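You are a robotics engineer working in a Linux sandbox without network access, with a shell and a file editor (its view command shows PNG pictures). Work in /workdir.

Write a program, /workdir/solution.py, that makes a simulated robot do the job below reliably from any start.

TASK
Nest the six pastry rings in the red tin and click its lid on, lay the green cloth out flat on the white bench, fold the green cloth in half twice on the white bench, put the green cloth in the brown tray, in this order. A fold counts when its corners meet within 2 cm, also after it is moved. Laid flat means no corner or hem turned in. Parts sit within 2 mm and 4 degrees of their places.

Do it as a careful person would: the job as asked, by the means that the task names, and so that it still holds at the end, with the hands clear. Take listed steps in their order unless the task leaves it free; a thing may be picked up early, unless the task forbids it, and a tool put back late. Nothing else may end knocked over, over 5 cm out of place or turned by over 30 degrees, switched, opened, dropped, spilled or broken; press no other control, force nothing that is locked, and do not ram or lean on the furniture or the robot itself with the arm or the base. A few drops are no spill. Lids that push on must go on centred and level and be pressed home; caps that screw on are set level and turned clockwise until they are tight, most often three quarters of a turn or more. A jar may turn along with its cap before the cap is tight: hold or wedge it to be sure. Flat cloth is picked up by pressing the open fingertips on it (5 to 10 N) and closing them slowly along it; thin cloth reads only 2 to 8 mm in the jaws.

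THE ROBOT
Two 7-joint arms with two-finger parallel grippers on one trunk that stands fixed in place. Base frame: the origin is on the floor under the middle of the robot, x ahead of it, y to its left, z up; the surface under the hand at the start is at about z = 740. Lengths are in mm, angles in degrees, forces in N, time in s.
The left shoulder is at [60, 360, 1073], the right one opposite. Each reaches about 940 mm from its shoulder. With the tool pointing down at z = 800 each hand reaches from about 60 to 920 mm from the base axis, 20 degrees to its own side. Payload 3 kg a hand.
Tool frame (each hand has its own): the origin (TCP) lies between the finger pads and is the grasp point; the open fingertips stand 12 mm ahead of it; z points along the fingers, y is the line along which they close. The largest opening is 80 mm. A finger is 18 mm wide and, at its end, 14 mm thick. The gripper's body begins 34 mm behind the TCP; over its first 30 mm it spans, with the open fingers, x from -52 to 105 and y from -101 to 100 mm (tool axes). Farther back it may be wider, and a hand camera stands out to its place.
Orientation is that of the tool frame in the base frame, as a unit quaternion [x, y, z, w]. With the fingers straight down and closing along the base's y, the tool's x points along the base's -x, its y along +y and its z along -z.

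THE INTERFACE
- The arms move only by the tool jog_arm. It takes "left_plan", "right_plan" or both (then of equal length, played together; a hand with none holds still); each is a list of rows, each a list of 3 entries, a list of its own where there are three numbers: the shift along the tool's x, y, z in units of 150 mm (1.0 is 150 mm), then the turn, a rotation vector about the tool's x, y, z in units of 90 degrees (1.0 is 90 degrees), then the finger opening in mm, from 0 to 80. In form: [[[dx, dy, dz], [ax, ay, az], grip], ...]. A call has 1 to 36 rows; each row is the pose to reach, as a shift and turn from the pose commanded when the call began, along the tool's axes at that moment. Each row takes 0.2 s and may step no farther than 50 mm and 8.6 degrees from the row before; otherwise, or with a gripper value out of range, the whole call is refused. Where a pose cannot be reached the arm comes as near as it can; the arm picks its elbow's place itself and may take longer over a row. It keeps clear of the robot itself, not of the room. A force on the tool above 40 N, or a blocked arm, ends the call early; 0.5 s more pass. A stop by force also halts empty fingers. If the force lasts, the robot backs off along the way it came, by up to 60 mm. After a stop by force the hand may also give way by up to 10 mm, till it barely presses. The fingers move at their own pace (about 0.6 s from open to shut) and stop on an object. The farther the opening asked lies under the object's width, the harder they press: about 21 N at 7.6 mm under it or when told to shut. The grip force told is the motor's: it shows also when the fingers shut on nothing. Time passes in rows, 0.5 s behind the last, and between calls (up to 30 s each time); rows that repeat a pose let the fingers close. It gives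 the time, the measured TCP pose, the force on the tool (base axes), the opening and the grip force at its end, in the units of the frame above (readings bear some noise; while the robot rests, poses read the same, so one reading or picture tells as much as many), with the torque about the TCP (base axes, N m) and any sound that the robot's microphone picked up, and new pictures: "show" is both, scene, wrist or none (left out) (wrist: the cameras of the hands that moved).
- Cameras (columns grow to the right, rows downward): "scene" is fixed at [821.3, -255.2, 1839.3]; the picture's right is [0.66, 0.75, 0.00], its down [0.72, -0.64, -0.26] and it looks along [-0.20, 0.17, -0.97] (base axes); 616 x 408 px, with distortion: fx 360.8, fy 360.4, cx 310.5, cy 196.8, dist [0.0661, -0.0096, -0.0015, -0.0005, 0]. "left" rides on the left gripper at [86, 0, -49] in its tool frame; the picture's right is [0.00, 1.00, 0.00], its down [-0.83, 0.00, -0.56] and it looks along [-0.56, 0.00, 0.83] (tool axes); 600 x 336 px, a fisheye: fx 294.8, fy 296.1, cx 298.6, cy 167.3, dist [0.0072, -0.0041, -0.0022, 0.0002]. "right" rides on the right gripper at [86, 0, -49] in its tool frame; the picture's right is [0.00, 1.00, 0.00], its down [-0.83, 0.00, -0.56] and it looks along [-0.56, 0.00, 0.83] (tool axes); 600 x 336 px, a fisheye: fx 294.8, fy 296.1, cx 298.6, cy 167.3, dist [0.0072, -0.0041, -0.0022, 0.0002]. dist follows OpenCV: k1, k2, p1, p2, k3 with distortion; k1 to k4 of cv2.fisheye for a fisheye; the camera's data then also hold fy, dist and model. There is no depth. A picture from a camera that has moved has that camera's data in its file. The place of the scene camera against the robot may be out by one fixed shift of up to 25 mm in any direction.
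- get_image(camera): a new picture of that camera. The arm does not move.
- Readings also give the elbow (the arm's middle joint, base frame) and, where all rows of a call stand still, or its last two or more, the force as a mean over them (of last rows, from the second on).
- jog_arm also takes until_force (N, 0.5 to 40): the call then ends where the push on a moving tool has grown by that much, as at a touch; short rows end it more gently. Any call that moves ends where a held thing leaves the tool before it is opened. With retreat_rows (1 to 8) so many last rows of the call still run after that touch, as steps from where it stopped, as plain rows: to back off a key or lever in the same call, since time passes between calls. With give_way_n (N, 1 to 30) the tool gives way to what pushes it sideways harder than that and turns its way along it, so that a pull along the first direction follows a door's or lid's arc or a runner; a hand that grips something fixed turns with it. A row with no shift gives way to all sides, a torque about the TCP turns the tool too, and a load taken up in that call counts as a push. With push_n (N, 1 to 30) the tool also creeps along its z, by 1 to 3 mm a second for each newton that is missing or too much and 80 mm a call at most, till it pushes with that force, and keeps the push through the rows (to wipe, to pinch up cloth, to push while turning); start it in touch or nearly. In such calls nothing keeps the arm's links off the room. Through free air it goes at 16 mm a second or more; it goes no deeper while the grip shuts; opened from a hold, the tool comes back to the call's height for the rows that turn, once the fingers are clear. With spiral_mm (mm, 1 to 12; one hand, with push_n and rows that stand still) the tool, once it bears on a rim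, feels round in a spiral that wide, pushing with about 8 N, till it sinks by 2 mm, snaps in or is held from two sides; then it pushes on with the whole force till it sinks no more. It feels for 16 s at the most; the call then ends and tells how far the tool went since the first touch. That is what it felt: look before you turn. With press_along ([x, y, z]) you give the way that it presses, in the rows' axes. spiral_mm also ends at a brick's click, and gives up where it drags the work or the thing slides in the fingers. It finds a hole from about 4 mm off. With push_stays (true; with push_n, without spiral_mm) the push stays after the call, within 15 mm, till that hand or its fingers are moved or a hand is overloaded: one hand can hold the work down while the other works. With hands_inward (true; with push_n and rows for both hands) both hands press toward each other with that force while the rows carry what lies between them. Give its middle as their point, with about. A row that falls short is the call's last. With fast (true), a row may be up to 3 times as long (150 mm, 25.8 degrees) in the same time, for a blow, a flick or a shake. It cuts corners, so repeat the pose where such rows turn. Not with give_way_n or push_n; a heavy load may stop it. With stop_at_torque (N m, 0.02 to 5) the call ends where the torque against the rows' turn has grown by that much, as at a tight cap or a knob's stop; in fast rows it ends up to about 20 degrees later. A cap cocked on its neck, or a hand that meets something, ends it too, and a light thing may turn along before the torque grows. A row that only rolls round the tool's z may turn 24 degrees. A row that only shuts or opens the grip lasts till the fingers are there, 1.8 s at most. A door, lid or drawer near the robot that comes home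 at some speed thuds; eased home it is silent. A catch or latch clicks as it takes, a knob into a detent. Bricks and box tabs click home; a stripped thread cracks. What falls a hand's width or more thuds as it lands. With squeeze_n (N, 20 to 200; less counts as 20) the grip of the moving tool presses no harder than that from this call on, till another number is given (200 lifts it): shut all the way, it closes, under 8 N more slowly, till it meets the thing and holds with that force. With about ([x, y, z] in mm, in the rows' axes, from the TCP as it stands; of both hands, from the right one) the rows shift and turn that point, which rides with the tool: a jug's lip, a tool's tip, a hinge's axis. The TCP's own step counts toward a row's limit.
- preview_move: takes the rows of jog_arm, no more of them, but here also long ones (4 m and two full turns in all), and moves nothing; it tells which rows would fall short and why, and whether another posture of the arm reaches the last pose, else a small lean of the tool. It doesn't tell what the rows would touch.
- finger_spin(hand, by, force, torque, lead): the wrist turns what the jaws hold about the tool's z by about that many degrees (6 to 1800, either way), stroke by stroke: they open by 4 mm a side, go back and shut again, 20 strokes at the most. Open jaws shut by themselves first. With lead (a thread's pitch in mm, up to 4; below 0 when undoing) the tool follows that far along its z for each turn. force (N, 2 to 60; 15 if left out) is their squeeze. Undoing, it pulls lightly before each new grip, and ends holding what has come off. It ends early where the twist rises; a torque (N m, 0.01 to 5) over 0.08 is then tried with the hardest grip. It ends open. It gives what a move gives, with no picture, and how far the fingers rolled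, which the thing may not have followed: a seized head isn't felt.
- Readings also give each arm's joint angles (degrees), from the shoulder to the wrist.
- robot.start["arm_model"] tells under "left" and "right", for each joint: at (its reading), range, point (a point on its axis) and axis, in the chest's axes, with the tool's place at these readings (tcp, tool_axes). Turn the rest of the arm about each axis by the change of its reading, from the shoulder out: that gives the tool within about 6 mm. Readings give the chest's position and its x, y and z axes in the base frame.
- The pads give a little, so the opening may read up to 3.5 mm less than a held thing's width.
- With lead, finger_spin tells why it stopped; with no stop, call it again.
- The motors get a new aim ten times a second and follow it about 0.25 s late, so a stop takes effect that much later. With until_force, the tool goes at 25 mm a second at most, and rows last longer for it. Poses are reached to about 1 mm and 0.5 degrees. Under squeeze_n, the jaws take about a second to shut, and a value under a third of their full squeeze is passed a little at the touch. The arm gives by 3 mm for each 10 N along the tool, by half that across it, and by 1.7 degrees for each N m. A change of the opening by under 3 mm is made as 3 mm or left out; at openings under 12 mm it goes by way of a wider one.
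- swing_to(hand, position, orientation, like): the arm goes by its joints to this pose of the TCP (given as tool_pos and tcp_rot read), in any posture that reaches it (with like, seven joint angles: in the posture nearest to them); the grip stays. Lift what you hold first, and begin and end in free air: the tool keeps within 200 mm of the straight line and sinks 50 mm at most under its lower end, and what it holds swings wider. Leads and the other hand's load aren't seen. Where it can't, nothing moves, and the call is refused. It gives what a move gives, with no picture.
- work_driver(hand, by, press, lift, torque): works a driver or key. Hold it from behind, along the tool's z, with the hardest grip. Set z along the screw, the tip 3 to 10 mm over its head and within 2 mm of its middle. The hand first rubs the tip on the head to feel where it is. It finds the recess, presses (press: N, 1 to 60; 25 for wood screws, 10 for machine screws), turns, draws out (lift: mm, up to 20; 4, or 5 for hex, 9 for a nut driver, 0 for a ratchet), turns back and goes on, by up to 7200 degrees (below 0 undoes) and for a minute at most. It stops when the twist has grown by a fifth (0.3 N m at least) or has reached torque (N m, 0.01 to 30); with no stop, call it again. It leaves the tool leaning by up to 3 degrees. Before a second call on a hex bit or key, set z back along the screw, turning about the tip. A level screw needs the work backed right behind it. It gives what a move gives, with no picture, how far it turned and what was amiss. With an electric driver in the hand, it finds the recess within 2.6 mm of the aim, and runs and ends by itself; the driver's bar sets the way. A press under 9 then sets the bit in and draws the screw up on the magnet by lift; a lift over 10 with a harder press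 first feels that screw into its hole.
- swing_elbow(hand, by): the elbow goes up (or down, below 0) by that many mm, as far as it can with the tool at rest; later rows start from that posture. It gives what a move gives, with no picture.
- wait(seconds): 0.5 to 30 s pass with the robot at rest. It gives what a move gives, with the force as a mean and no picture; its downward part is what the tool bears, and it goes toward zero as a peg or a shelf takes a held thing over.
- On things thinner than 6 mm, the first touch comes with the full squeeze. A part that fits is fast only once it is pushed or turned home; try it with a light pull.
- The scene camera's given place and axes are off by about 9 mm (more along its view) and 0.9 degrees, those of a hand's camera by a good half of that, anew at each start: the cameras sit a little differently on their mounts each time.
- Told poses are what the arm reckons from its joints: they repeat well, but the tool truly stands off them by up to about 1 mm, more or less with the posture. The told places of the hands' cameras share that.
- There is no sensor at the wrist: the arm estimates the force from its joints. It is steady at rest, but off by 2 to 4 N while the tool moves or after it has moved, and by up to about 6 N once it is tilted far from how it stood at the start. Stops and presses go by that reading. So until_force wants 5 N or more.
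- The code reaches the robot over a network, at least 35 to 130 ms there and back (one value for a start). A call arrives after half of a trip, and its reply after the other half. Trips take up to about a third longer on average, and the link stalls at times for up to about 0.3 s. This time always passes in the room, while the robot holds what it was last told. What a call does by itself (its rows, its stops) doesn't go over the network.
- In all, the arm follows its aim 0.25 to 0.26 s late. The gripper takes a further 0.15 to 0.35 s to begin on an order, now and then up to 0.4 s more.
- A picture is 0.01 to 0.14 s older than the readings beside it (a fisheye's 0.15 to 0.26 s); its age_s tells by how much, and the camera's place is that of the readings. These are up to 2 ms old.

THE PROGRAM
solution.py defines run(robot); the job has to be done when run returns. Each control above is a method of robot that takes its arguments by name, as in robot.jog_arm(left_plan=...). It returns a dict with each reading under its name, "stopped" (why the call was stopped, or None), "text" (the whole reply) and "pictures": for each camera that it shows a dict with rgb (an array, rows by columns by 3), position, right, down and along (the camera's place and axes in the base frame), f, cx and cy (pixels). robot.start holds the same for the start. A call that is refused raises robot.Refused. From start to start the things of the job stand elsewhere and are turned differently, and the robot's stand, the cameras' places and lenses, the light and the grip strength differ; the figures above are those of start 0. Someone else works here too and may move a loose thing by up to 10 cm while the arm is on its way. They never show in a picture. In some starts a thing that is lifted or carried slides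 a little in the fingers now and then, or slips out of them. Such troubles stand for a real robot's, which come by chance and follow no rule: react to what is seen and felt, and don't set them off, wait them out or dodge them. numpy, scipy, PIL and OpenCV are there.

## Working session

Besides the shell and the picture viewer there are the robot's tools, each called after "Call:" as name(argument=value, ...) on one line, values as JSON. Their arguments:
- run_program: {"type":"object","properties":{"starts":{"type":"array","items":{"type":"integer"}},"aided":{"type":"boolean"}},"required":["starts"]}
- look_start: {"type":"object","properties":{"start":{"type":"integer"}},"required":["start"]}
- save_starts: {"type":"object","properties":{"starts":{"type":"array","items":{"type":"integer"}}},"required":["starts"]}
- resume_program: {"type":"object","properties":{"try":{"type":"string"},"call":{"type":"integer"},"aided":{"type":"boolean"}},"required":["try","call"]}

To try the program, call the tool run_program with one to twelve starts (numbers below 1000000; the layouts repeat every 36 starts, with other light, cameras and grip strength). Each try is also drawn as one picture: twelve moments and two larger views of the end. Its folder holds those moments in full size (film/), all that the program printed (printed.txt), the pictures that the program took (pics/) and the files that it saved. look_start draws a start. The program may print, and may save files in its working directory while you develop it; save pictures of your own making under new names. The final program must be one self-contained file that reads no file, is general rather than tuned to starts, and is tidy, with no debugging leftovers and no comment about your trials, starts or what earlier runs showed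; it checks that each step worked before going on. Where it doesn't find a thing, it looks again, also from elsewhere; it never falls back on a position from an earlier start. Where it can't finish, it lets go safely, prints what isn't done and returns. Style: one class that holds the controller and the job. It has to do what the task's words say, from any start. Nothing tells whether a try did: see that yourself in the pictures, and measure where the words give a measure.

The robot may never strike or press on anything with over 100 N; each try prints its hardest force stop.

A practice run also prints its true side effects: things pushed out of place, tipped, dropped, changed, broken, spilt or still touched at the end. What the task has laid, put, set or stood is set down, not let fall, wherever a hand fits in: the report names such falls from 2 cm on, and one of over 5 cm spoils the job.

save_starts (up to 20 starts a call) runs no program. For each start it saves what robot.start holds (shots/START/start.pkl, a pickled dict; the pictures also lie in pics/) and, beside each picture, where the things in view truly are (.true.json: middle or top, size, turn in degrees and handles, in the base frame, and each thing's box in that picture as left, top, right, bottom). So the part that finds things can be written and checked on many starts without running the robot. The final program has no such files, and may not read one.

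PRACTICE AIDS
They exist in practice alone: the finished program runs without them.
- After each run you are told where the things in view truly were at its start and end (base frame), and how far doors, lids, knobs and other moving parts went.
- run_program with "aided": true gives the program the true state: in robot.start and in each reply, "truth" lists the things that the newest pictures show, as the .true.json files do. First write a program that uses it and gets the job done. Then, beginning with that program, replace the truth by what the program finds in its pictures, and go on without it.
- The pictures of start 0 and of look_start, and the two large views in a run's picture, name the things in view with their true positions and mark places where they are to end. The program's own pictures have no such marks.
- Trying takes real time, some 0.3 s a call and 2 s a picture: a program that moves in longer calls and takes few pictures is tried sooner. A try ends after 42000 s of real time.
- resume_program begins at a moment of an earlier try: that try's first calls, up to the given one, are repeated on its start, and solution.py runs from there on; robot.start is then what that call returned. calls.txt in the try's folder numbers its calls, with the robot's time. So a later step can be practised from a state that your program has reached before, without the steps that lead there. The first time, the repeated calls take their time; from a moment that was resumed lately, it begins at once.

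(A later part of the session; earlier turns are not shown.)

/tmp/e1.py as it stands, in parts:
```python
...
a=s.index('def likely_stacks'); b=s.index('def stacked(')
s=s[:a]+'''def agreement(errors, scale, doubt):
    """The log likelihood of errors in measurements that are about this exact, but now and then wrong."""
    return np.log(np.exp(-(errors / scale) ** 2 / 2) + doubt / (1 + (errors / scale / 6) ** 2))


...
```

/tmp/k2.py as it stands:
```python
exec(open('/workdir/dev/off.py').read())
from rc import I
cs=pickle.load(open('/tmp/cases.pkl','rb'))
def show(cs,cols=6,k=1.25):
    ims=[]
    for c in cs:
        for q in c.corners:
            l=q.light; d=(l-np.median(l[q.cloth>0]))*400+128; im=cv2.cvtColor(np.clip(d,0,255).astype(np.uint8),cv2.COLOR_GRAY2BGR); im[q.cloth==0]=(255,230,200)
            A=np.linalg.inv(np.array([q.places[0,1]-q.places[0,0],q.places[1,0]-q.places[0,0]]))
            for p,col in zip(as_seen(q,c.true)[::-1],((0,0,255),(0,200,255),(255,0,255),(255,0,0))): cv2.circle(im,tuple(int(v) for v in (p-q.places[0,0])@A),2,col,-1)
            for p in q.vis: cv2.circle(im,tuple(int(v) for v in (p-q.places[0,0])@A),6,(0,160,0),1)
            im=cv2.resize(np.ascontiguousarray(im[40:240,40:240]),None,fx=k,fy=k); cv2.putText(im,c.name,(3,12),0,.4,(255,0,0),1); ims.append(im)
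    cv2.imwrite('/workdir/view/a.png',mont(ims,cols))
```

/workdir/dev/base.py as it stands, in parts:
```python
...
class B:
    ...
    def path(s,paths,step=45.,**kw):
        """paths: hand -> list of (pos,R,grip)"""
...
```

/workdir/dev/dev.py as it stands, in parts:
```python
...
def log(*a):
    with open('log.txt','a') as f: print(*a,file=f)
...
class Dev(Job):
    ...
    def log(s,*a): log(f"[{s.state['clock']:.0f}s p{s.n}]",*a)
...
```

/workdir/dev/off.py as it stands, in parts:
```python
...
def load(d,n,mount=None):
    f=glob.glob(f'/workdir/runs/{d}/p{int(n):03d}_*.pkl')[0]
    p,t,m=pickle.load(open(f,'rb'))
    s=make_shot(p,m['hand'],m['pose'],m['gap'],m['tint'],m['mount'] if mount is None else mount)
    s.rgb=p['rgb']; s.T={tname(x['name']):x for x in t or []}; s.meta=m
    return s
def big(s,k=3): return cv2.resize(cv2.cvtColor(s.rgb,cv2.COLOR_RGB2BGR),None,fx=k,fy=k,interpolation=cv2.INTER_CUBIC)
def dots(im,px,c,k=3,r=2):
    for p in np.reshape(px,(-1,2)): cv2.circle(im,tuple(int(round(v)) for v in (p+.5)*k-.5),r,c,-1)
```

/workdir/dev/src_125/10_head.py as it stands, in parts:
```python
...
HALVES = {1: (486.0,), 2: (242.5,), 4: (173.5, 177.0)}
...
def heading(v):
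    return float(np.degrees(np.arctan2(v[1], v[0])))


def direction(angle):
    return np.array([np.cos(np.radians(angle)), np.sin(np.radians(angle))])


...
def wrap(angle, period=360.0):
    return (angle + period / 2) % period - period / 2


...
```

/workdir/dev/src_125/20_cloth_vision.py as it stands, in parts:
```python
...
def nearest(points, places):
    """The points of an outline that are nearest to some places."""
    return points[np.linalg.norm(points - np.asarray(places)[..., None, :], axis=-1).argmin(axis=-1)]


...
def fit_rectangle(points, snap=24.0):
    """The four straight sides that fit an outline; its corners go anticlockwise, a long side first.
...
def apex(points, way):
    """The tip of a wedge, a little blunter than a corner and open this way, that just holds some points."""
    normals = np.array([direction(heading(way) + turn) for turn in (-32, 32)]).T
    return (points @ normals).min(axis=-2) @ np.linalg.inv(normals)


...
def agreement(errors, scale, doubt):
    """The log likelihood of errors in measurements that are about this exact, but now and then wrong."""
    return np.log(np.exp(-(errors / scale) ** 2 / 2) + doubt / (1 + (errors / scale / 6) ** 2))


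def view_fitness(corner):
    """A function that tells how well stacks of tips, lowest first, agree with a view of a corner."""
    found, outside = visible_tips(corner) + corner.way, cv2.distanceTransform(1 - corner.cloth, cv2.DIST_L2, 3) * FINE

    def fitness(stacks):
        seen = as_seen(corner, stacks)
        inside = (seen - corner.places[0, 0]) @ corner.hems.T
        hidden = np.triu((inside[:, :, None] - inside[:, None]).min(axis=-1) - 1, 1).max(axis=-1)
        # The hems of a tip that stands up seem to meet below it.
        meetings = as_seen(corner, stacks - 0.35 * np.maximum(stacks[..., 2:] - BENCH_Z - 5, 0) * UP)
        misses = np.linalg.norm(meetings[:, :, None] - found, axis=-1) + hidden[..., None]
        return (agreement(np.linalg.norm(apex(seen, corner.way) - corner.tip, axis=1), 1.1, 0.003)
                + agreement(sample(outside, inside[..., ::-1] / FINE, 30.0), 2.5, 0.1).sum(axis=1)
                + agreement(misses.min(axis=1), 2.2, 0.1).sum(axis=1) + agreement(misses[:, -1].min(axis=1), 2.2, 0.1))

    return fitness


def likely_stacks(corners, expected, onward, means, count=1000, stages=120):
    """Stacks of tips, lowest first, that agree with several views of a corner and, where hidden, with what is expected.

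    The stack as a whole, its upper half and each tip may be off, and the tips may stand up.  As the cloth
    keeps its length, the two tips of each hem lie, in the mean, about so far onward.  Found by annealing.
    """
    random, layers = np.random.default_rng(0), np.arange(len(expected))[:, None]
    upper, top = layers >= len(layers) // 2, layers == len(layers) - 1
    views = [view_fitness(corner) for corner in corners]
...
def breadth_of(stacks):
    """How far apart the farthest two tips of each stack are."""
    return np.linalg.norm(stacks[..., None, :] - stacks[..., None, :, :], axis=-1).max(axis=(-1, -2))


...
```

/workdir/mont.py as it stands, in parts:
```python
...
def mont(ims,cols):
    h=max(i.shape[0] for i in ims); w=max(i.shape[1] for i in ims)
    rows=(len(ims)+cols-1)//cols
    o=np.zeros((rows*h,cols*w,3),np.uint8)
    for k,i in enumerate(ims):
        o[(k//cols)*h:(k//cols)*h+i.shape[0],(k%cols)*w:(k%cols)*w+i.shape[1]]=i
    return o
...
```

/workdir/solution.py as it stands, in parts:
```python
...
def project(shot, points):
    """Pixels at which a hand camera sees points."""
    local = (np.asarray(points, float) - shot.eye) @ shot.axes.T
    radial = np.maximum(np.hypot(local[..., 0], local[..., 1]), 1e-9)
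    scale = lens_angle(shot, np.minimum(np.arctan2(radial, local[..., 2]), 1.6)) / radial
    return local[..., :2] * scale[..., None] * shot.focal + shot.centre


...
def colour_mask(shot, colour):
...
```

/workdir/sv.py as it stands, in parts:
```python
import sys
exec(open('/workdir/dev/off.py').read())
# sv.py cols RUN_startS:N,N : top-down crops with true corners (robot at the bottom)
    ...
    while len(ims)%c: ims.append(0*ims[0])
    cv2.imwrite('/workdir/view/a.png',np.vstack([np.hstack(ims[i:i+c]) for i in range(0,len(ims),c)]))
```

```bash
cd /workdir && ls runs/123_start192 | grep -v "^p[0-9]\|^m[0-9]"; ls -t dev/*.py | head -8; awk '/\[6[3-9][0-9]s|\[7[0-6][0-9]s/' runs/123_start192/log.txt | cut -c1-260; cat dev/off.py; diff dev/src_123/30_control.py src/30_control.py; diff dev/src_123/60_cloth.py src/60_cloth.py
```

```text
calls.txt
film
film.png
log.txt
pics
printed.txt
rec.pkl
solution.py
dev/final_125.py
dev/u0.py
dev/n1.py
dev/n0.py
dev/o3.py
dev/o0.py
dev/o2.py
dev/o1.py
[630s p79] fold_over 
[630s p80] MARK fold1 L[480,139,3] T-L[11,-1,9] l[834,100,4] t-l[-1,3,1] nn 14 top 15
[638s p81] cloth_outline area 87 (456,-103 a89 b2) (815,-140 a87 b5) (834,104 a90 b4) (481,136 a82 b6)
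[649s p84] MARK inspect 1 2 est 10 P 1.00 true 14 xy 11 err [[1,0,-1],[-6,1,-4]]
[660s p87] MARK inspect -1 2 est 7 P 1.00 true 3 xy 3 err [[-4,0,-2],[0,0,1]]
[660s p87] plan 1 85 0
[675s p89] touch left z 756.2 Fz 1 right z 755.9 Fz 2
[681s p89] pinch left [744.1  88.5 755.4 -95.7  -7.5   0.3] Fz 11 gap 4.9 right [ 726.9 -112.8  755.4   84.8   -8.4   -0.5] Fz 12 gap 6.5
[681s p90]   pinched L[486,138,3] T-L[10,-2,8] l[773,104,1] t-l[-3,4,1] nn 13 top 34
[694s p93]   released L[477,139,3] T[9,-2,7] t[119,-12,8] l[123,-15,8] all 124 top 26
[699s p93] touch left z 758.7 Fz 2 right z 758.7 Fz 2
[708s p94]   ironed L[477,136,2] T[6,-2,2] t[-4,1,4] l[60,-15,24] all 69 top 34
[714s p94] touch left z 758.4 Fz 1 right z 757.4 Fz 2
[722s p95]   ironed L[479,137,2] T[6,-2,1] t[-4,1,4] l[8,1,13] all 15 top 19
[724s p95] fold_over 
[724s p96] MARK fold2 L[479,137,2] T[6,-2,1] t[-4,1,4] l[8,1,13] all 15 top 19
[732s p97] cloth_outline area 46 (453,-102 a95 b5) (629,-124 a93 b3) (657,124 a89 b4) (475,140 a99 b5)
[737s p97] STRAIGHTEN right [-50,-38,29,151,20,64,-35] [34,-49,-47,150,-35,71,12] [-50,-38,29,151,20,64,-35] [-17,-33,0,153,0,60,-18]
[744s p100] MARK inspect 1 4 est 15 P 0.96 true 15 xy 12 err [[4,0,0],[-3,2,2],[-1,1,1],[0,0,-4]]
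[744s p100] MARK REDO more data
[751s p100] put_down 
[757s p101] cloth_outline area 46 (451,-100 a93 b6) (631,-124 a88 b3) (658,124 a89 b4) (474,141 a97 b5)
[757s p101] choose_edge none
import pickle,glob,sys,os
exec(open('/workdir/src/10_head.py').read())
for _f in sorted(glob.glob('/workdir/src/2*.py')): exec(open(_f).read())
sys.path.insert(0,'/workdir')
from mont import mont
np.set_printoptions(precision=2, suppress=True, linewidth=200)
def tname(n): return n.replace(' pastry ring','').replace('red tin lid','lid').replace('red tin','tin').replace('green cloth','cloth')
def load(d,n,mount=None):
    f=glob.glob(f'/workdir/runs/{d}/p{int(n):03d}_*.pkl')[0]
    p,t,m=pickle.load(open(f,'rb'))
    s=make_shot(p,m['hand'],m['pose'],m['gap'],m['tint'],m['mount'] if mount is None else mount)
    s.rgb=p['rgb']; s.T={tname(x['name']):x for x in t or []}; s.meta=m
    return s
def big(s,k=3): return cv2.resize(cv2.cvtColor(s.rgb,cv2.COLOR_RGB2BGR),None,fx=k,fy=k,interpolation=cv2.INTER_CUBIC)
def dots(im,px,c,k=3,r=2):
    for p in np.reshape(px,(-1,2)): cv2.circle(im,tuple(int(round(v)) for v in (p+.5)*k-.5),r,c,-1)
8a9
>         self.began = time.monotonic()
71c71,72
<         return Pair(*(left + right) / 2, 90 + wrap(heading(left - right) - 90), np.linalg.norm((left - right)[:2]), *like[5:])
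---
>         line, span = 90 + wrap(heading(left - right) - 90), np.linalg.norm((left - right)[:2])
>         return Pair(*(left + right) / 2, line, span, *like[5:])
139c140
<         """Takes both hands above these poses, checks that the cloth still has this outline, and gives their pictures."""
---
>         """Takes both hands above these poses and checks that the cloth still has this outline; gives their pictures."""
199,200c200,201
<     def smooth_corners(self):
<         """Lets go of two corners and strokes them outward."""
---
>     def smooth_corners(self, layers):
>         """Lets go of two corners, so many layers thick, and strokes them outward."""
202c203
<         poses = {hand: shifted(pose, (1 + abs(pose[4]) / 10) * UP) for hand, pose in poses.items()}
---
>         poses = {hand: shifted(pose, (1.1 * layers + abs(pose[4]) / 10) * UP) for hand, pose in poses.items()}
205c206,207
<         self.move({hand: [shifted(pose, -14 * direction(pose[3]))] for hand, pose in poses.items()}, speed=30)
---
>         self.move({hand: [shifted(pose, -14 * direction(pose[3]))] for hand, pose in poses.items()},
>                   speed=25, until_force=18)
263c265,266
<         spots = sorted(find_corners(points), key=lambda corner: 4 * corner.flaw - np.linalg.norm(corner.tip - middle))[:3]
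---
>         spots = sorted(find_corners(points),
>                        key=lambda corner: 4 * corner.flaw - np.linalg.norm(corner.tip - middle))[:3]
290c293
<                 if span > LENGTH - 10 * turn:
---
>                 if span > end.span - 28 - 5.5 * turn ** 2:
292c295
<                     return self.smooth_corners()
---
>                     return self.smooth_corners(2)
298c301
<         """How the cloth is laid by a long edge: where the hands end, which way they go, and how much hangs from them."""
---
>         """How the cloth is laid by a long edge: where the hands end, which way they go, and how much of it hangs."""
351a355
>             self.go(hand, shifted(self.pose(hand), 5 * UP))
362c366
<             self.smooth_corners()
---
>             self.smooth_corners(1)
376a381,385
>     def time_left(self):
>         """For how long, by the robot's clock, new attempts at the cloth may still be begun."""
>         clock = self.state["clock"]
>         return min(PATIENCE, REAL_PATIENCE * clock / (time.monotonic() - self.began)) - clock
> 
380c389
<         while self.state["clock"] < PATIENCE:
---
>         while self.time_left() > 0:
404c413
<         raise Failed("the cloth does not come to lie flat")
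---
>         raise Failed("no time is left to lay the cloth flat again")
```

```bash
cd /workdir && cat dev/n1.py; grep -n "CURL\|HANGS\|LANDINGS\|RIDGE" runs/123_start192/solution.py | cut -c1-170; cat > /tmp/q2.py <<'E'
exec(open('/workdir/dev/off.py').read())
C=[(238,126,[[436,131,741],[441,134,743],[441,132,745],[448,138,755]]),(240,89,[[440,143,743],[443,144,745],[441,142,747],[452,146,758]]),(241,87,[[405,141,742],[407,139,744],[414,136,746],[420,136,761]]),(241,125,[[406,110,742],[420,120,743],[410,99,745],[424,100,752]]),(242,89,[[375,139,742],[382,140,744],[376,143,746],[389,143,753]]),(243,79,[[413,123,743],[409,122,746],[411,122,748],[426,126,762]]),(246,116,[[465,139,742],[465,136,744],[451,135,746],[453,140,755]])]
ims=[]
for st,n,t in C:
    t=np.array(t,float)
    for k in (2,1,0):
        s=load(f'125_start{st}',n-k); K=3; im=big(s,K).astype(np.float32)
        c=(project(s,t.mean(0))*K).astype(int); R=130
        g=im.mean(2); m=np.median(g[c[1]-60:c[1]+60,c[0]-60:c[0]+60][cv2.resize(colour_mask(s,'cloth'),None,fx=K,fy=K)[c[1]-60:c[1]+60,c[0]-60:c[0]+60]>.5])
        im=np.clip((im/m)**2.2*130,0,255).astype(np.uint8)
        for p,col in zip(project(s,t)[::-1],((0,0,255),(0,200,255),(255,0,255),(255,0,0))): dots(im,p,col,K,2)
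        im=np.ascontiguousarray(im[max(0,c[1]-R):c[1]+R,max(0,c[0]-R):c[0]+R]); cv2.putText(im,f'{st}',(3,12),0,.4,(255,0,0),1); ims.append(im)
cv2.imwrite('/workdir/view/a.png',mont(ims,6))
E
python3 /tmp/q2.py
```

```text
def _ft(s,points):
    stacks=[s.inspect(points,side) for side in (1,-1)]
    for number in (0,1):
        s.limit=max(s.limit,s.state['clock']+130)
        expected=s.halve(points,number,*(k.mean(axis=0) for k in stacks))
        points=s.see_cloth(); lies_folded(points,number+1)
        stacks=[s.inspect(points,SIDE[h],t) for h,t in expected.items()]
        if max(np.median(breadth_of(k)) for k in stacks)>(34 if number else 28): raise Failed('apart')
    if s.state['clock']<s.until: raise Failed('more data')
    return points
_st=Job.straighten
def straighten(s,h,limit):
    j=J(s); r=_st(s,h,limit)
    if r: s.log('STRAIGHTEN',h,j,J(s))
    return r
Job.straighten=straighten
def run(robot):
    s=Dev(robot); s.until=1080; s.limit=1450; guarded(s,lambda:whole(s))
46:RIDGE, RIDGE_OPENING = 52.5, 74.0   # a ridge for a fold is pinched up so far from the hem, with this opening
47:CURL = 4.5                  # what the cloth's curl below the fingers adds when it is ironed open
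53:HANGS = (((175, 246), (165, 150)), ((125, 70), (40, 150), (100, 92)))
54:LANDINGS = (((108, 118), (48, 58), (14, 24), (0, 14)), ((85, 62), (42, 44), (6, 24), (0, 20)))
2043:        stations = self.hem_poses(fold, taken, RIDGE), self.hem_poses(fold, base, -fold.drawn - 95)
2112:        shots = self.hover(self.hem_poses(fold, fold.taken, RIDGE), fold.points, RIDGE_OPENING)
2115:        self.pinch(self.hem_poses(fold, tips, RIDGE), dict.fromkeys(HANDS, fold.onward))
2118:        flaps = {hand: (held[hand] - starts[hand]) @ fold.onward + CURL for hand in HANDS}
2119:        self.check_hold(HANDS, carry(HANGS[number], fold.drawn) or number > 0)
2122:        carry(LANDINGS[number][:-1])
2123:        self.check_hold(HANDS, carry(LANDINGS[number][-1:]))
```

View /workdir/view/a.png

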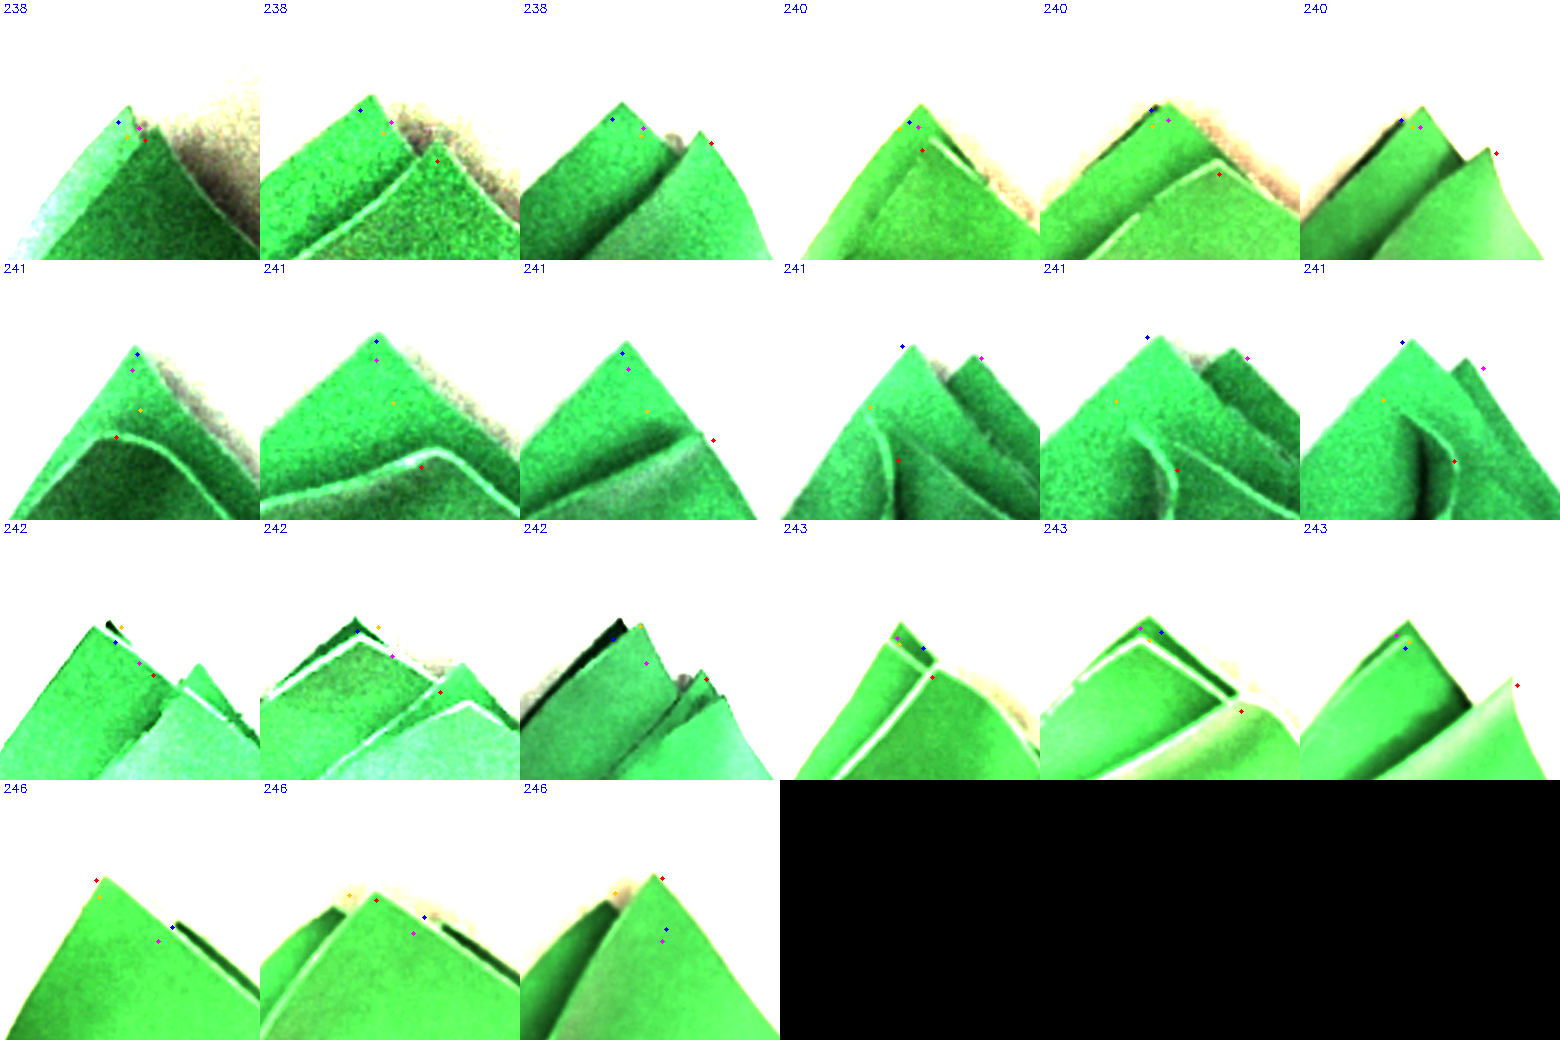

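```bash
cd /workdir && cat > /tmp/q3.py <<'E'
exec(open('/tmp/k2.py').read())
import sys
from multiprocessing import Pool
src=open('/workdir/src/20_cloth_vision.py').read()
a=src.index('def view_fitness'); b=src.index('def likely_stacks'); vf=src[a:b]
V={'now':vf,'f.15':vf.replace('0.35 *','0.15 *'),
 'exp':vf.replace("+ agreement(misses[:, -1].min(axis=1), 2.2, 0.1))","+ agreement(misses[:, -1].min(axis=1), 2.2, 0.1)+agreement((hidden<=0)*misses.min(axis=2),3,.5)[:,:-1].sum(axis=1))")}
V['exp.15']=V['exp'].replace('0.35 *','0.15 *')
visible_tips=lambda q:q.vis
def one(job):
    v,i=job; exec(V[v],globals()); c=cs[i]
    for q in c.corners: q.hems=np.array([direction(heading(q.way)+t) for t in (-45,45)])
    skew=wrap(fit_rectangle(c.points).axis,90); e=c.expected; tip=c.tip
    if int(c.name[:3])>=180: e=e+np.outer([-4,4,-1,-4],[1,0,0])
    moved=np.r_[tip-apex(e[:,:2],c.way),0.]
    halves,onward=HALVES[4],direction(skew+180)
    crease=np.median(nearest(c.points,tip-(halves[0]+15)*onward+np.outer(range(20,60,4),np.sqrt(2)*c.way+onward))@onward)
    s=likely_stacks(c.corners,e+moved*(np.linalg.norm(moved)>25),onward,crease+np.array(halves),600,80); b=breadth_of(s)
    return breadth_of(c.true),np.median(b),np.mean(b<20),(s.mean(0)-c.true)
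ids=[i for i,c in enumerate(cs) if len(c.true)==4]
cv2.setNumThreads(1)
with Pool(os.cpu_count()) as p:
  for v in V:
    R=p.map(one,[(v,i) for i in ids]); R.sort(key=lambda r:r[0])
    print(v,' '.join(f"{t:.0f}/{m:.0f}/{q:.2f}" for t,m,q,_ in R)); E=np.array([r[3] for r in R])
    print('   brier %.3f'%np.mean([(q-(t<20))**2 for t,m,q,_ in R]),'bias',np.median(E,0).round(1).tolist(),'abs',np.median(abs(E),0).round(1).tolist())
E
nproc; time OMP_NUM_THREADS=1 timeout 100 python3 /tmp/q3.py; sed -n '/^def lies_flat/,/^def [a-k]/p;/^def turned_corners/,/^def [a-k]/p' src/20_cloth_vision.py | head -70; cat bv.py; for s in 243 245 236; do grep -v "touch\|pinch\|seam\|^ *$" runs/125_start$s/log.txt | tail -42 | cut -c1-150 | grep -A1 "outline\|choose\|open_corner" | grep -v "^--\|stretch"; done
```

```text
2
now 15/17/0.90 16/16/0.95 17/18/0.83 19/18/0.72 19/24/0.07 24/30/0.00 25/24/0.00 25/22/0.12 27/26/0.01 28/21/0.33 28/21/0.41 30/28/0.00 30/18/0.71 33/33/0.00 36/31/0.00 44/38/0.00 56/20/0.44
   brier 0.116 bias [[0.8, -1.3, -0.2], [-1.1, 0.3, -0.2], [-0.4, -2.3, 1.7], [0.4, -0.3, -0.2]] abs [[3.3, 2.0, 0.5], [5.8, 2.2, 1.0], [1.2, 2.5, 2.0], [0.8, 1.2, 1.6]]
f.15 15/16/0.94 16/15/0.93 17/17/0.83 19/19/0.60 19/25/0.06 24/26/0.01 25/25/0.01 25/21/0.23 27/24/0.05 28/24/0.16 28/21/0.35 30/28/0.01 30/17/0.83 33/34/0.00 36/34/0.00 44/39/0.00 56/24/0.22
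   brier 0.119 bias [[0.6, -1.4, -0.1], [-0.9, 0.7, 0.4], [-0.4, -1.3, 1.3], [0.2, -0.1, -1.7]] abs [[3.3, 2.3, 0.6], [6.3, 1.7, 1.0], [1.2, 1.5, 1.7], [0.8, 0.8, 2.2]]
exp 15/17/0.89 16/15/0.96 17/19/0.66 19/18/0.84 19/24/0.12 24/25/0.05 25/25/0.00 25/22/0.13 27/25/0.01 28/28/0.07 28/20/0.48 30/27/0.01 30/19/0.67 33/33/0.00 36/32/0.00 44/36/0.00 56/26/0.19
   brier 0.098 bias [[0.8, -1.5, -0.3], [0.3, 0.5, 0.3], [-0.3, -0.7, 0.9], [0.5, -0.3, -0.3]] abs [[3.0, 2.9, 0.5], [5.5, 3.0, 1.2], [1.4, 1.1, 1.8], [0.8, 0.8, 1.2]]
exp.15 15/16/0.94 16/14/0.97 17/17/0.81 19/19/0.68 19/24/0.08 24/25/0.03 25/24/0.00 25/21/0.29 27/25/0.05 28/23/0.35 28/20/0.53 30/26/0.01 30/19/0.56 33/33/0.00 36/31/0.00 44/38/0.00 56/22/0.20
   brier 0.109 bias [[1.4, -1.5, -0.1], [1.0, -1.4, 0.2], [-0.3, -0.1, 0.8], [0.3, 0.2, -1.6]] abs [[3.4, 2.0, 0.4], [5.0, 3.4, 1.4], [1.6, 1.1, 1.4], [0.7, 1.0, 1.8]]
def lies_flat(points):
    """Whether an outline is that of the whole cloth, with no corner or hem turned in."""
    rectangle = fit_rectangle(points)
    return area(points) > 0.945 * LENGTH * BREADTH and measures(rectangle, LENGTH, BREADTH, 21) and rectangle.blunt < 11


def lies_folded(points, folds):
    """Whether an outline is that of the cloth folded in half once or twice."""
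    length, breadth = (BREADTH + 5, LENGTH / 2 - 12) if folds == 1 else (LENGTH / 2 - 9, BREADTH / 2 - 4)
    return measures(fit_rectangle(points, snap=0), length, breadth, 21)


def ahead(pair, distance, z):
def turned_corners(points, least):
    """Of a cloth that lies open otherwise, the corners of which at least this much is turned in or up."""
    rectangle = fit_rectangle(points)
    if area(points) < 0.86 * LENGTH * BREADTH or rectangle.lengths.min() < LENGTH - 45:
        return []
    return [SimpleNamespace(tip=tip, way=unit(tip - fold), size=np.linalg.norm(tip - fold))
            for tip, fold in zip(rectangle.corners, nearest(points, rectangle.corners))
            if np.linalg.norm(tip - fold) > least and depth_in(points, tip) < 0]


def crossing_edges(points):
import sys
exec(open('dev/off.py').read())
# bv.py cols RUN_startS:N,N : bright whole wrist pictures with true tips
ims=[]
for it in sys.argv[2:]:
    st,ns=it.split(':')
    for n in ns.split(','):
        s=load(st,n); im=s.rgb[...,::-1].astype(np.float32); m=colour_mask(s,'cloth')>.5
        im=np.ascontiguousarray(np.clip(im*120/np.median(im[m][:,1]),0,255).astype(np.uint8))
        for q in project(s,np.array(s.T['cloth']['own_corners'],float)): cv2.circle(im,(int(q[0]),int(q[1])),2,(0,0,255),-1)
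        im=np.ascontiguousarray(im[50:]); cv2.putText(im,f"{st[:3]}_{st[-3:]}:{n}",(3,14),0,.5,(255,0,0),1); ims.append(im)
cv2.imwrite('view/a.png',mont(ims,int(sys.argv[1])))
[1302s p102] cloth_outline area 171 (420,-159 a102 b1) (767,-182 a80 b6) (438,326 a90 b3)
      mid [603.2  72.7] ax 88 L [487.6 485.8] B [350.2 347.6] rough 14 blunt 22
[1338s p102] open_corner [787.7 305.5] 22
[1346s p103] cloth_outline area 173 (422,-158 a98 b2) (769,-180 a80 b5) (776,316 a104 b4) (448,332 a94 b2)
      mid [603.7  77.5] ax 88 L [495.4 491.5] B [328.7 347.6] rough 21 blunt 4
[1346s p103] choose_edge [776.4 315.7] [ 768.6 -179.7] way 1.0 flaw 19 
[1416s p106] cloth_outline area 167 (426,-131 a101 b1) (762,-157 a105 b3) (796,264 a106 b4) (762,329 a99 b2) (456,360 a92 b3)
      mid [609. 100.] ax 87 L [486.1 492.3] B [336.7 337.2] rough 27 blunt 29
[1423s p107] cloth_outline area 169 (426,-132 a98 b2) (774,-155 a79 b6) (777,329 a118 b2) (456,360 a92 b3)
      mid [612.4 100.5] ax 87 L [483.6 492.9] B [338.2 349. ] rough 10 blunt 14
[1455s p107] open_corner [793.1 328.6] 14
[1470s p108] cloth_outline area 169 (426,-132 a97 b2) (773,-154 a79 b7) (779,334 a105 b4) (458,360 a91 b5)
      mid [608.8 101.9] ax 88 L [488.  493.1] B [322.9 347.8] rough 21 blunt 5
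[1470s p108] choose_edge [457.6 360.2] [ 425.5 -131.8] way -1.0 flaw 11 
[1352s p105] cloth_outline area 167 (364,-147 a92 b5) (715,-151 a110 b4) (727,329 a93 b1) (387,329 a74 b9)
      mid [549.9  88.6] ax 88 L [490.  481.4] B [334.6 353.8] rough 10 blunt 14
[1382s p105] open_corner [ 717.2 -161.1] 14
[1386s p106] cloth_outline area 167 (368,-144 a92 b5) (713,-147 a104 b6) (719,329 a95 b1) (386,329 a76 b8)
      mid [547.8  92.9] ax 88 L [475.8 478. ] B [327.2 345.7] rough 14 blunt 1
[1396s p107] cloth_outline area 167 (368,-144 a90 b6) (702,-155 a100 b8) (725,330 a95 b2) (387,330 a75 b9)
      mid [550.2  89.7] ax 88 L [490.2 478.2] B [333.3 349.4] rough 9 blunt 14
[1396s p107] choose_edge [387.3 330.3] [ 367.6 -143.9] way -1.0 flaw 22 OVER
[1456s p110] cloth_outline area 140 (451,-140 a97 b7) (696,-166 a142 b3) (728,-153 a131 b3) (758,257 a154 b0) (722,325 a46 b24) (482,346 a87 b4)
      mid [609.1  88.6] ax 87 L [475.3 486.7] B [282.7 290.8] rough 24 blunt 25
[1463s p111] cloth_outline area 139 (454,-143 a90 b8) (696,-165 a141 b4) (727,-152 a129 b1) (712,323 a71 b12) (481,346 a87 b4)
      mid [604.2  86.9] ax 86 L [474.5 493.7] B [279.2 297.4] rough 23 blunt 16
[1463s p111] choose_edge [480.6 346.2] [ 453.6 -142.8] way -1.0 flaw 15 
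[1409s p97] cloth_outline area 59 (521,58 a126 b1) (608,30 a111 b4) (635,481 a97 b1) (532,481 a97 b2)
      mid [575.5 262.5] ax 88 L [422.1 453.6] B [152.9 102.8] rough 20 blunt 29
[1467s p98] cloth_outline area 56 (451,-222 a69 b4) (590,-155 a100 b5) (568,254 a87 b4) (436,300 a57 b15)
      mid [500.  48.] ax -86 L [532.4 418.8] B [165.1 120.3] rough 37 blunt 12
[1467s p98] choose_edge none
[1479s p98] take_anywhere 
[1492s p99] cloth_outline area 55 (485,13 a88 b1) (514,-419 a94 b2) (637,-426 a85 b3) (633,-11 a92 b5) (530,21 a158 b0)
      mid [ 567.2 -210.8] ax -88 L [433.  414.6] B [122.4 149.2] rough 23 blunt 5
[1530s p100] cloth_outline area 79 (437,23 a118 b3) (490,-5 a91 b6) (624,114 a100 b2) (633,481 a99 b1) (485,481 a97 b2)
      mid [546.9 238.6] ax 87 L [492.5 492.5] B [215.8 215.8] rough 99 blunt 126
real	0m14.876s
user	0m27.102s
sys	0m0.488s
```

```bash
cd /workdir && cat > /tmp/q4.py <<'E'
import re,glob,cv2,numpy as np,sys
sys.path.insert(0,'/workdir')
from mont import mont
ims=[]
for d in sorted(glob.glob('/workdir/runs/125_start*')):
    t=open(d+'/log.txt').read()
    for m in re.finditer(r'p(\d+)\] cloth_outline area (\d+).*\n\s+mid \[(.*?)\] ax \S+ (.*)\n.*\n.*choose_edge (.*)',t):
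        if int(m[2])>=158:
            im=cv2.imread(f'{d}/m{int(m[1]):03d}.jpg')[50:290,70:390].copy()
            im=np.clip(im*1.4,0,255).astype(np.uint8)
            cv2.putText(im,f"{d[-3:]}:{m[1]} {m[2]} {'O' if 'OVER' in m[5] else ''}",(3,12),0,.45,(255,0,0),1); ims.append(im)
            print(d[-3:],m[1],m[2],m[4],m[5][-24:])
cv2.imwrite('/workdir/view/a.png',mont(ims,5))
E
python3 /tmp/q4.py; sed -n '/^def fit_rectangle/,/^def lies_flat/p' src/20_cloth_vision.py
```

```text
236 82 168 L [481.4 494.4] B [342.3 342.5] rough 16 blunt 21 136.3] way -1.0 flaw 11 
236 87 167 L [485.5 485.8] B [350.9 346.5] rough 19 blunt 29 1] way -1.0 flaw 14 OVER
237 98 171 L [493.2 487.5] B [350.7 352.9] rough 20 blunt 30 .7] way 1.0 flaw 14 OVER
238 55 165 L [476.7 458.9] B [347.3 341.7] rough 14 blunt 3 199.8] way -1.0 flaw 13 
238 88 162 L [465.7 489.3] B [351.  314.6] rough 21 blunt 29 157.6] way -1.0 flaw 14 
238 93 170 L [492.3 483. ] B [352.6 349. ] rough 16 blunt 24 2] way -1.0 flaw 13 OVER
239 74 159 L [446.2 471. ] B [319.  340.8] rough 23 blunt 5 183.2] way -1.0 flaw 17 
239 80 163 L [468.  466.5] B [342.  347.6] rough 16 blunt 3 none
240 59 165 L [474.4 486.8] B [354.9 335.7] rough 25 blunt 37 .6] way 1.0 flaw 26 OVER
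240 105 164 L [486.6 456. ] B [341.5 345.9] rough 15 blunt 6 none
241 61 164 L [437.9 494.9] B [357.2 329. ] rough 18 blunt 3 125.6] way -1.0 flaw 11 
241 99 165 L [479.1 494.1] B [353.6 314.2] rough 10 blunt 7 -175.4] way -1.0 flaw 8 
243 99 164 L [484.9 496.2] B [313.2 355.7] rough 19 blunt 5 129.1] way -1.0 flaw 11 
243 103 173 L [495.4 491.5] B [328.7 347.6] rough 21 blunt 4 -179.7] way 1.0 flaw 19 
243 108 169 L [488.  493.1] B [322.9 347.8] rough 21 blunt 5 131.8] way -1.0 flaw 11 
244 53 162 L [461.6 494. ] B [348.1 347.7] rough 24 blunt 2 -169.2] way -1.0 flaw 7 
244 93 164 L [481.4 477.2] B [336.7 348.6] rough 26 blunt 37 .2] way 1.0 flaw 18 OVER
245 58 160 L [468.  449.3] B [347. 346.] rough 8 blunt 5 none
245 102 163 L [458.5 482.3] B [347.7 345.8] rough 27 blunt 4 165.5] way -1.0 flaw 15 
245 107 167 L [490.2 478.2] B [333.3 349.4] rough 9 blunt 14 9] way -1.0 flaw 22 OVER
247 91 165 L [465.9 483. ] B [343.4 334.4] rough 23 blunt 2 147.3] way -1.0 flaw 17 
247 123 158 L [487.8 482.9] B [336.5 311.4] rough 14 blunt 5 -114.6] way -1.0 flaw 5 
def fit_rectangle(points, snap=24.0):
    """The four straight sides that fit an outline; its corners go anticlockwise, a long side first.

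    Where the outline has a sharp corner close by, that is taken.
    """
    box = cv2.boxPoints(cv2.minAreaRect(points.astype(np.float32))).astype(float)
    box = box if area(box) > 0 else box[::-1]
    box = np.roll(box, -int(np.linalg.norm(box[1] - box[0]) < np.linalg.norm(box[2] - box[1])), axis=0)
    lines = [fit_line(nearest(points, np.linspace(a, b, 40)[3:-3])) for a, b in zip(box, np.roll(box, -1, axis=0))]
    corners = box
    if all(cross(lines[i - 1][1], lines[i][1]) > 0.8 for i in range(4)):
        corners = np.array([meet(lines[i - 1], lines[i]) for i in range(4)])
    sharp = [corner for corner in find_corners(points) if abs(corner.angle - 90) < 20 and corner.blunt < 7]
    matches = [[corner.tip for corner in sharp if np.linalg.norm(corner.tip - xy) < snap] for xy in corners]
    corners = np.array([tips[0] if tips else xy for tips, xy in zip(matches, corners)])
    sides = np.roll(corners, -1, axis=0) - corners
    return SimpleNamespace(
        corners=corners, middle=corners.mean(axis=0), axis=wrap(heading(sides[0] - sides[2]), 180),
        lengths=np.linalg.norm(sides[::2], axis=1), breadths=np.linalg.norm(sides[1::2], axis=1),
        rough=max(abs(depth_in(corners, xy)) for xy in points[::3]),
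        blunt=np.linalg.norm(nearest(points, corners) - corners, axis=1).max())


def measures(rectangle, length, breadth, margin):
    """Whether an outline is a rectangle whose sides are this long, within a margin."""
    errors = np.r_[rectangle.lengths - length, rectangle.breadths - breadth]
    return max(*np.abs(errors), rectangle.rough, rectangle.blunt) < margin


def lies_flat(points):
```

View /workdir/view/a.png

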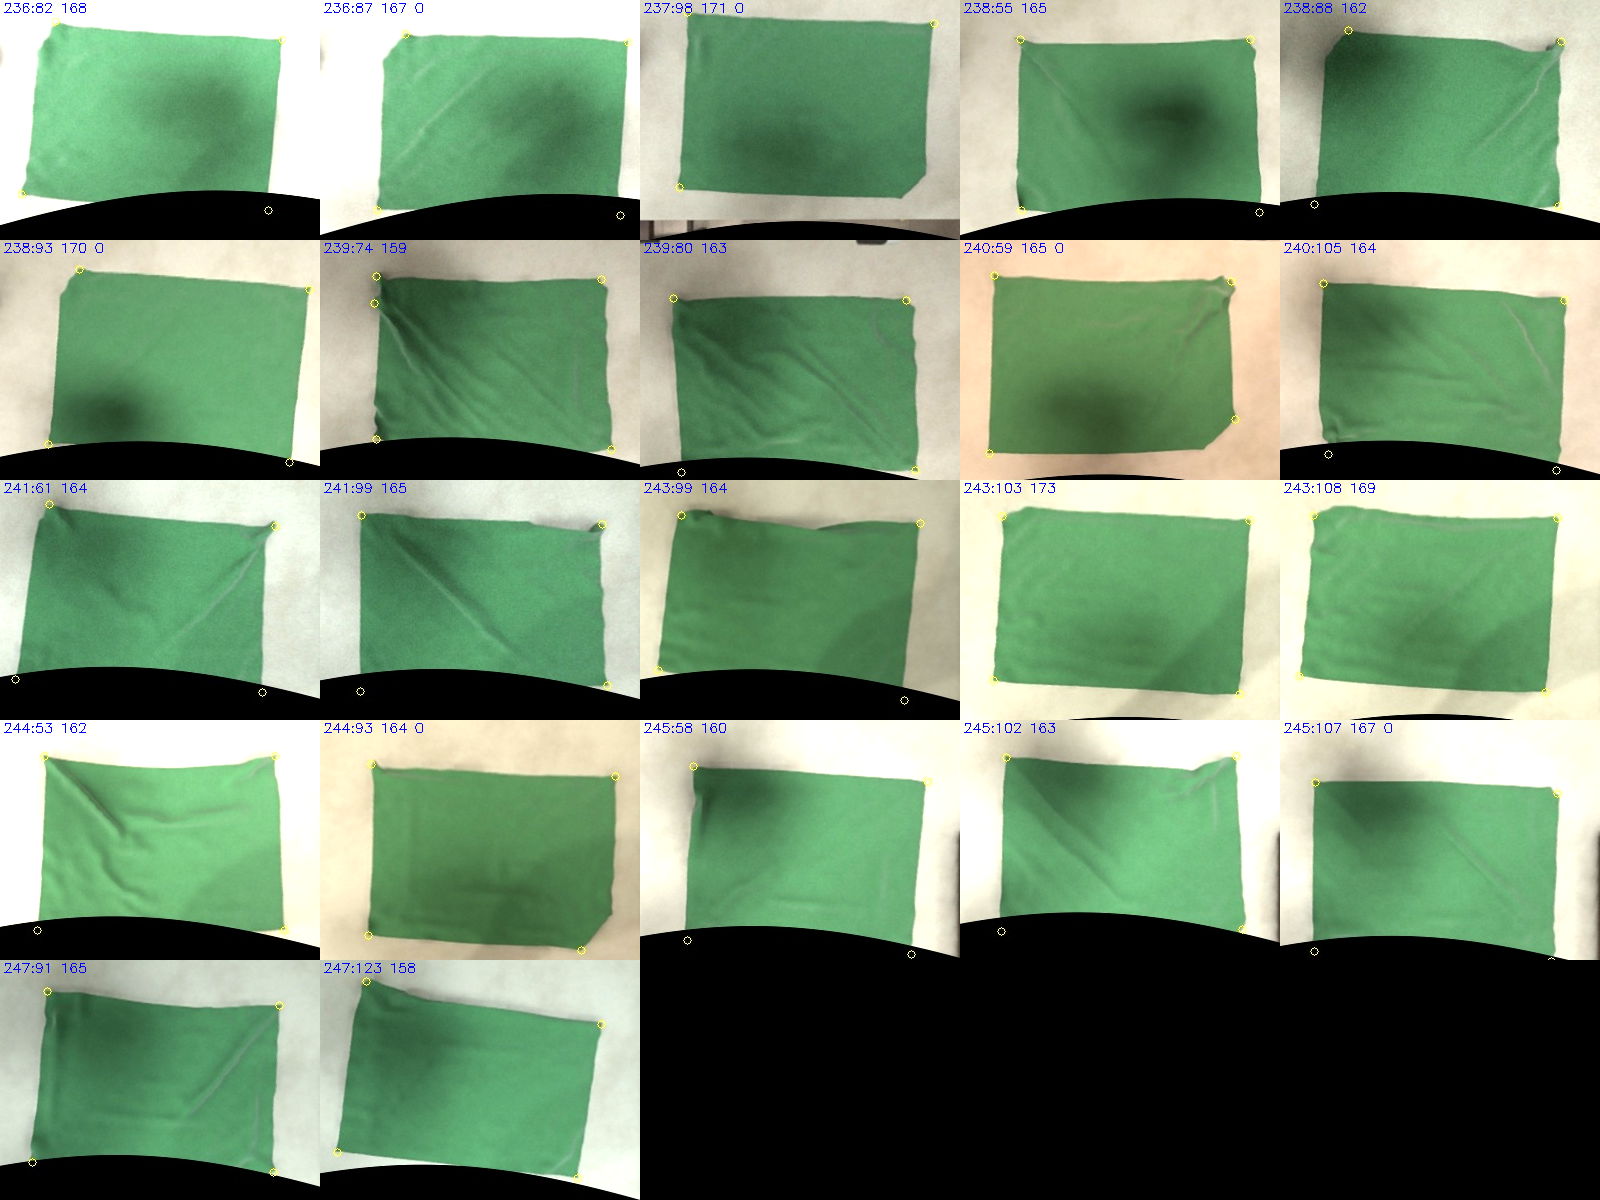

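```bash
cd /workdir && head -12 /tmp/e2.py; diff -r src dev/src_125 && echo same; python3 - <<'E'
import glob,os,re
# real time against sim time, from the picture files
for d in sorted(glob.glob('/workdir/runs/125_start*'))[::3]:
    t=open(d+'/log.txt').read(); m=re.search(r'\[(\d+)s p(\d+)\] make_room',t)
    print(d[-3:],m[1],re.findall(r'\[(\d+)s p\d+\] spread',t), [int(os.path.getmtime(f))%100000 for f in sorted(glob.glob(d+'/p*.pkl'))[::20]])
E
sed -n '/def put_down/,/def [a-o]/p' src/60_cloth.py | head -30; sed -n '/def iron/,/^    def [a-hj-z]/p' src/60_cloth.py; uptime
```

```text
def rep(f,a,b):
    f='/workdir/src/'+f; s=open(f).read(); assert s.count(a)==1,(f,a,s.count(a)); open(f,'w').write(s.replace(a,b))
def between(f,a,b,new):
    f='/workdir/src/'+f; s=open(f).read(); i=s.index(a); j=s.index(b,i) if b else len(s); open(f,'w').write(s[:i]+new+s[j:])
V='20_cloth_vision.py'
rep(V,"def likely_stacks(corners, expected, middle, onward, count=1000, stages=120):","def likely_stacks(corners, expected, onward, means, count=1000, stages=120):")
rep(V,"""    The stack as a whole, its upper half and each tip may be off, and the tips may stand up.  As the
    cloth keeps its length, their mean lies about as far onward as this middle.  Found by annealing.
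""","""    The stack as a whole, its upper half and each tip may be off, and the tips may stand up.  As the cloth
    keeps its length, the two tips of each hem lie, in the mean, about so far onward.  Found by annealing.
""")
rep(V,"""        return sum(view(stacks) for view in views) + agreement((stacks[..., :2].mean(axis=1) - middle) @ onward, 2.7, 0.03)
same
236 357 [] [31690, 31841, 32025, 34154, 36505]
239 290 [] [31693, 31841, 32086, 36262, 38780]
242 310 ['746'] [31664, 31817, 32020, 34061, 35159, 38373]
245 275 ['908'] [31686, 31835, 32046, 34527, 35842, 37592]
    def put_down(self):
        """Lowers whatever cloth the hands hold onto the work place, and frees them."""
        hands = self.holding()
        if any(self.pose(hand)[2] > 830 for hand in hands):
            if len(hands) == 1:
                self.fingers([OTHER[hands[0]]], 40)
                self.park(OTHER[hands[0]])
            poses = {hand: self.pose(hand) for hand in hands}
            shift = self.work - np.mean([pose[:2] for pose in poses.values()], axis=0)
            top = max(900, *(pose[2] for pose in poses.values()))
            self.move({hand: [self.lean(hand, pose_at(pose[:2] + by, z, pose[3]))
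                              for by, z in ((0, top), (shift, top), (shift, 790))] for hand, pose in poses.items()})
            self.cloth = self.work
        self.fingers(HANDS, 20, 40, 40)
        low = [hand for hand in HANDS if self.pose(hand)[2] < SAFE_Z]
        if low:
            self.lift_hands(low, 90)

    # ------------------------------------------------------------ spreading the cloth

    def trail(self, hand, length):
        """Hangs the cloth from a hand and lays its lower end out on the bench; gives where that should be."""
        side, middle = SIDE[hand], np.array([min(self.work[0], 580), np.clip(self.work[1] + 40, -35, 35)])

        def at(offset, height):
    def iron(self, poses, way, pitch=1.5):
        """Unrolls a flap: at each pose one finger pins the cloth while the other, a little raised, strokes this way."""
        poses = {hand: turned(pose, across(way), -pitch) for hand, pose in poses.items()}
        self.grip.update(dict.fromkeys(poses, 0.0))
        self.move({hand: [raised(pose, PRESS_Z + 48)] for hand, pose in poses.items()}, speed=150, dwell=2)
        self.touch_down(poses)
        self.rub(dict.fromkeys(poses, 80.0), dict.fromkeys(poses, -way))
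        self.lift_hands(poses, 40)

    def smooth_corners(self, layers):
 05:30:14 up 22:27,  0 users,  load average: 0.13, 0.15, 0.14
```

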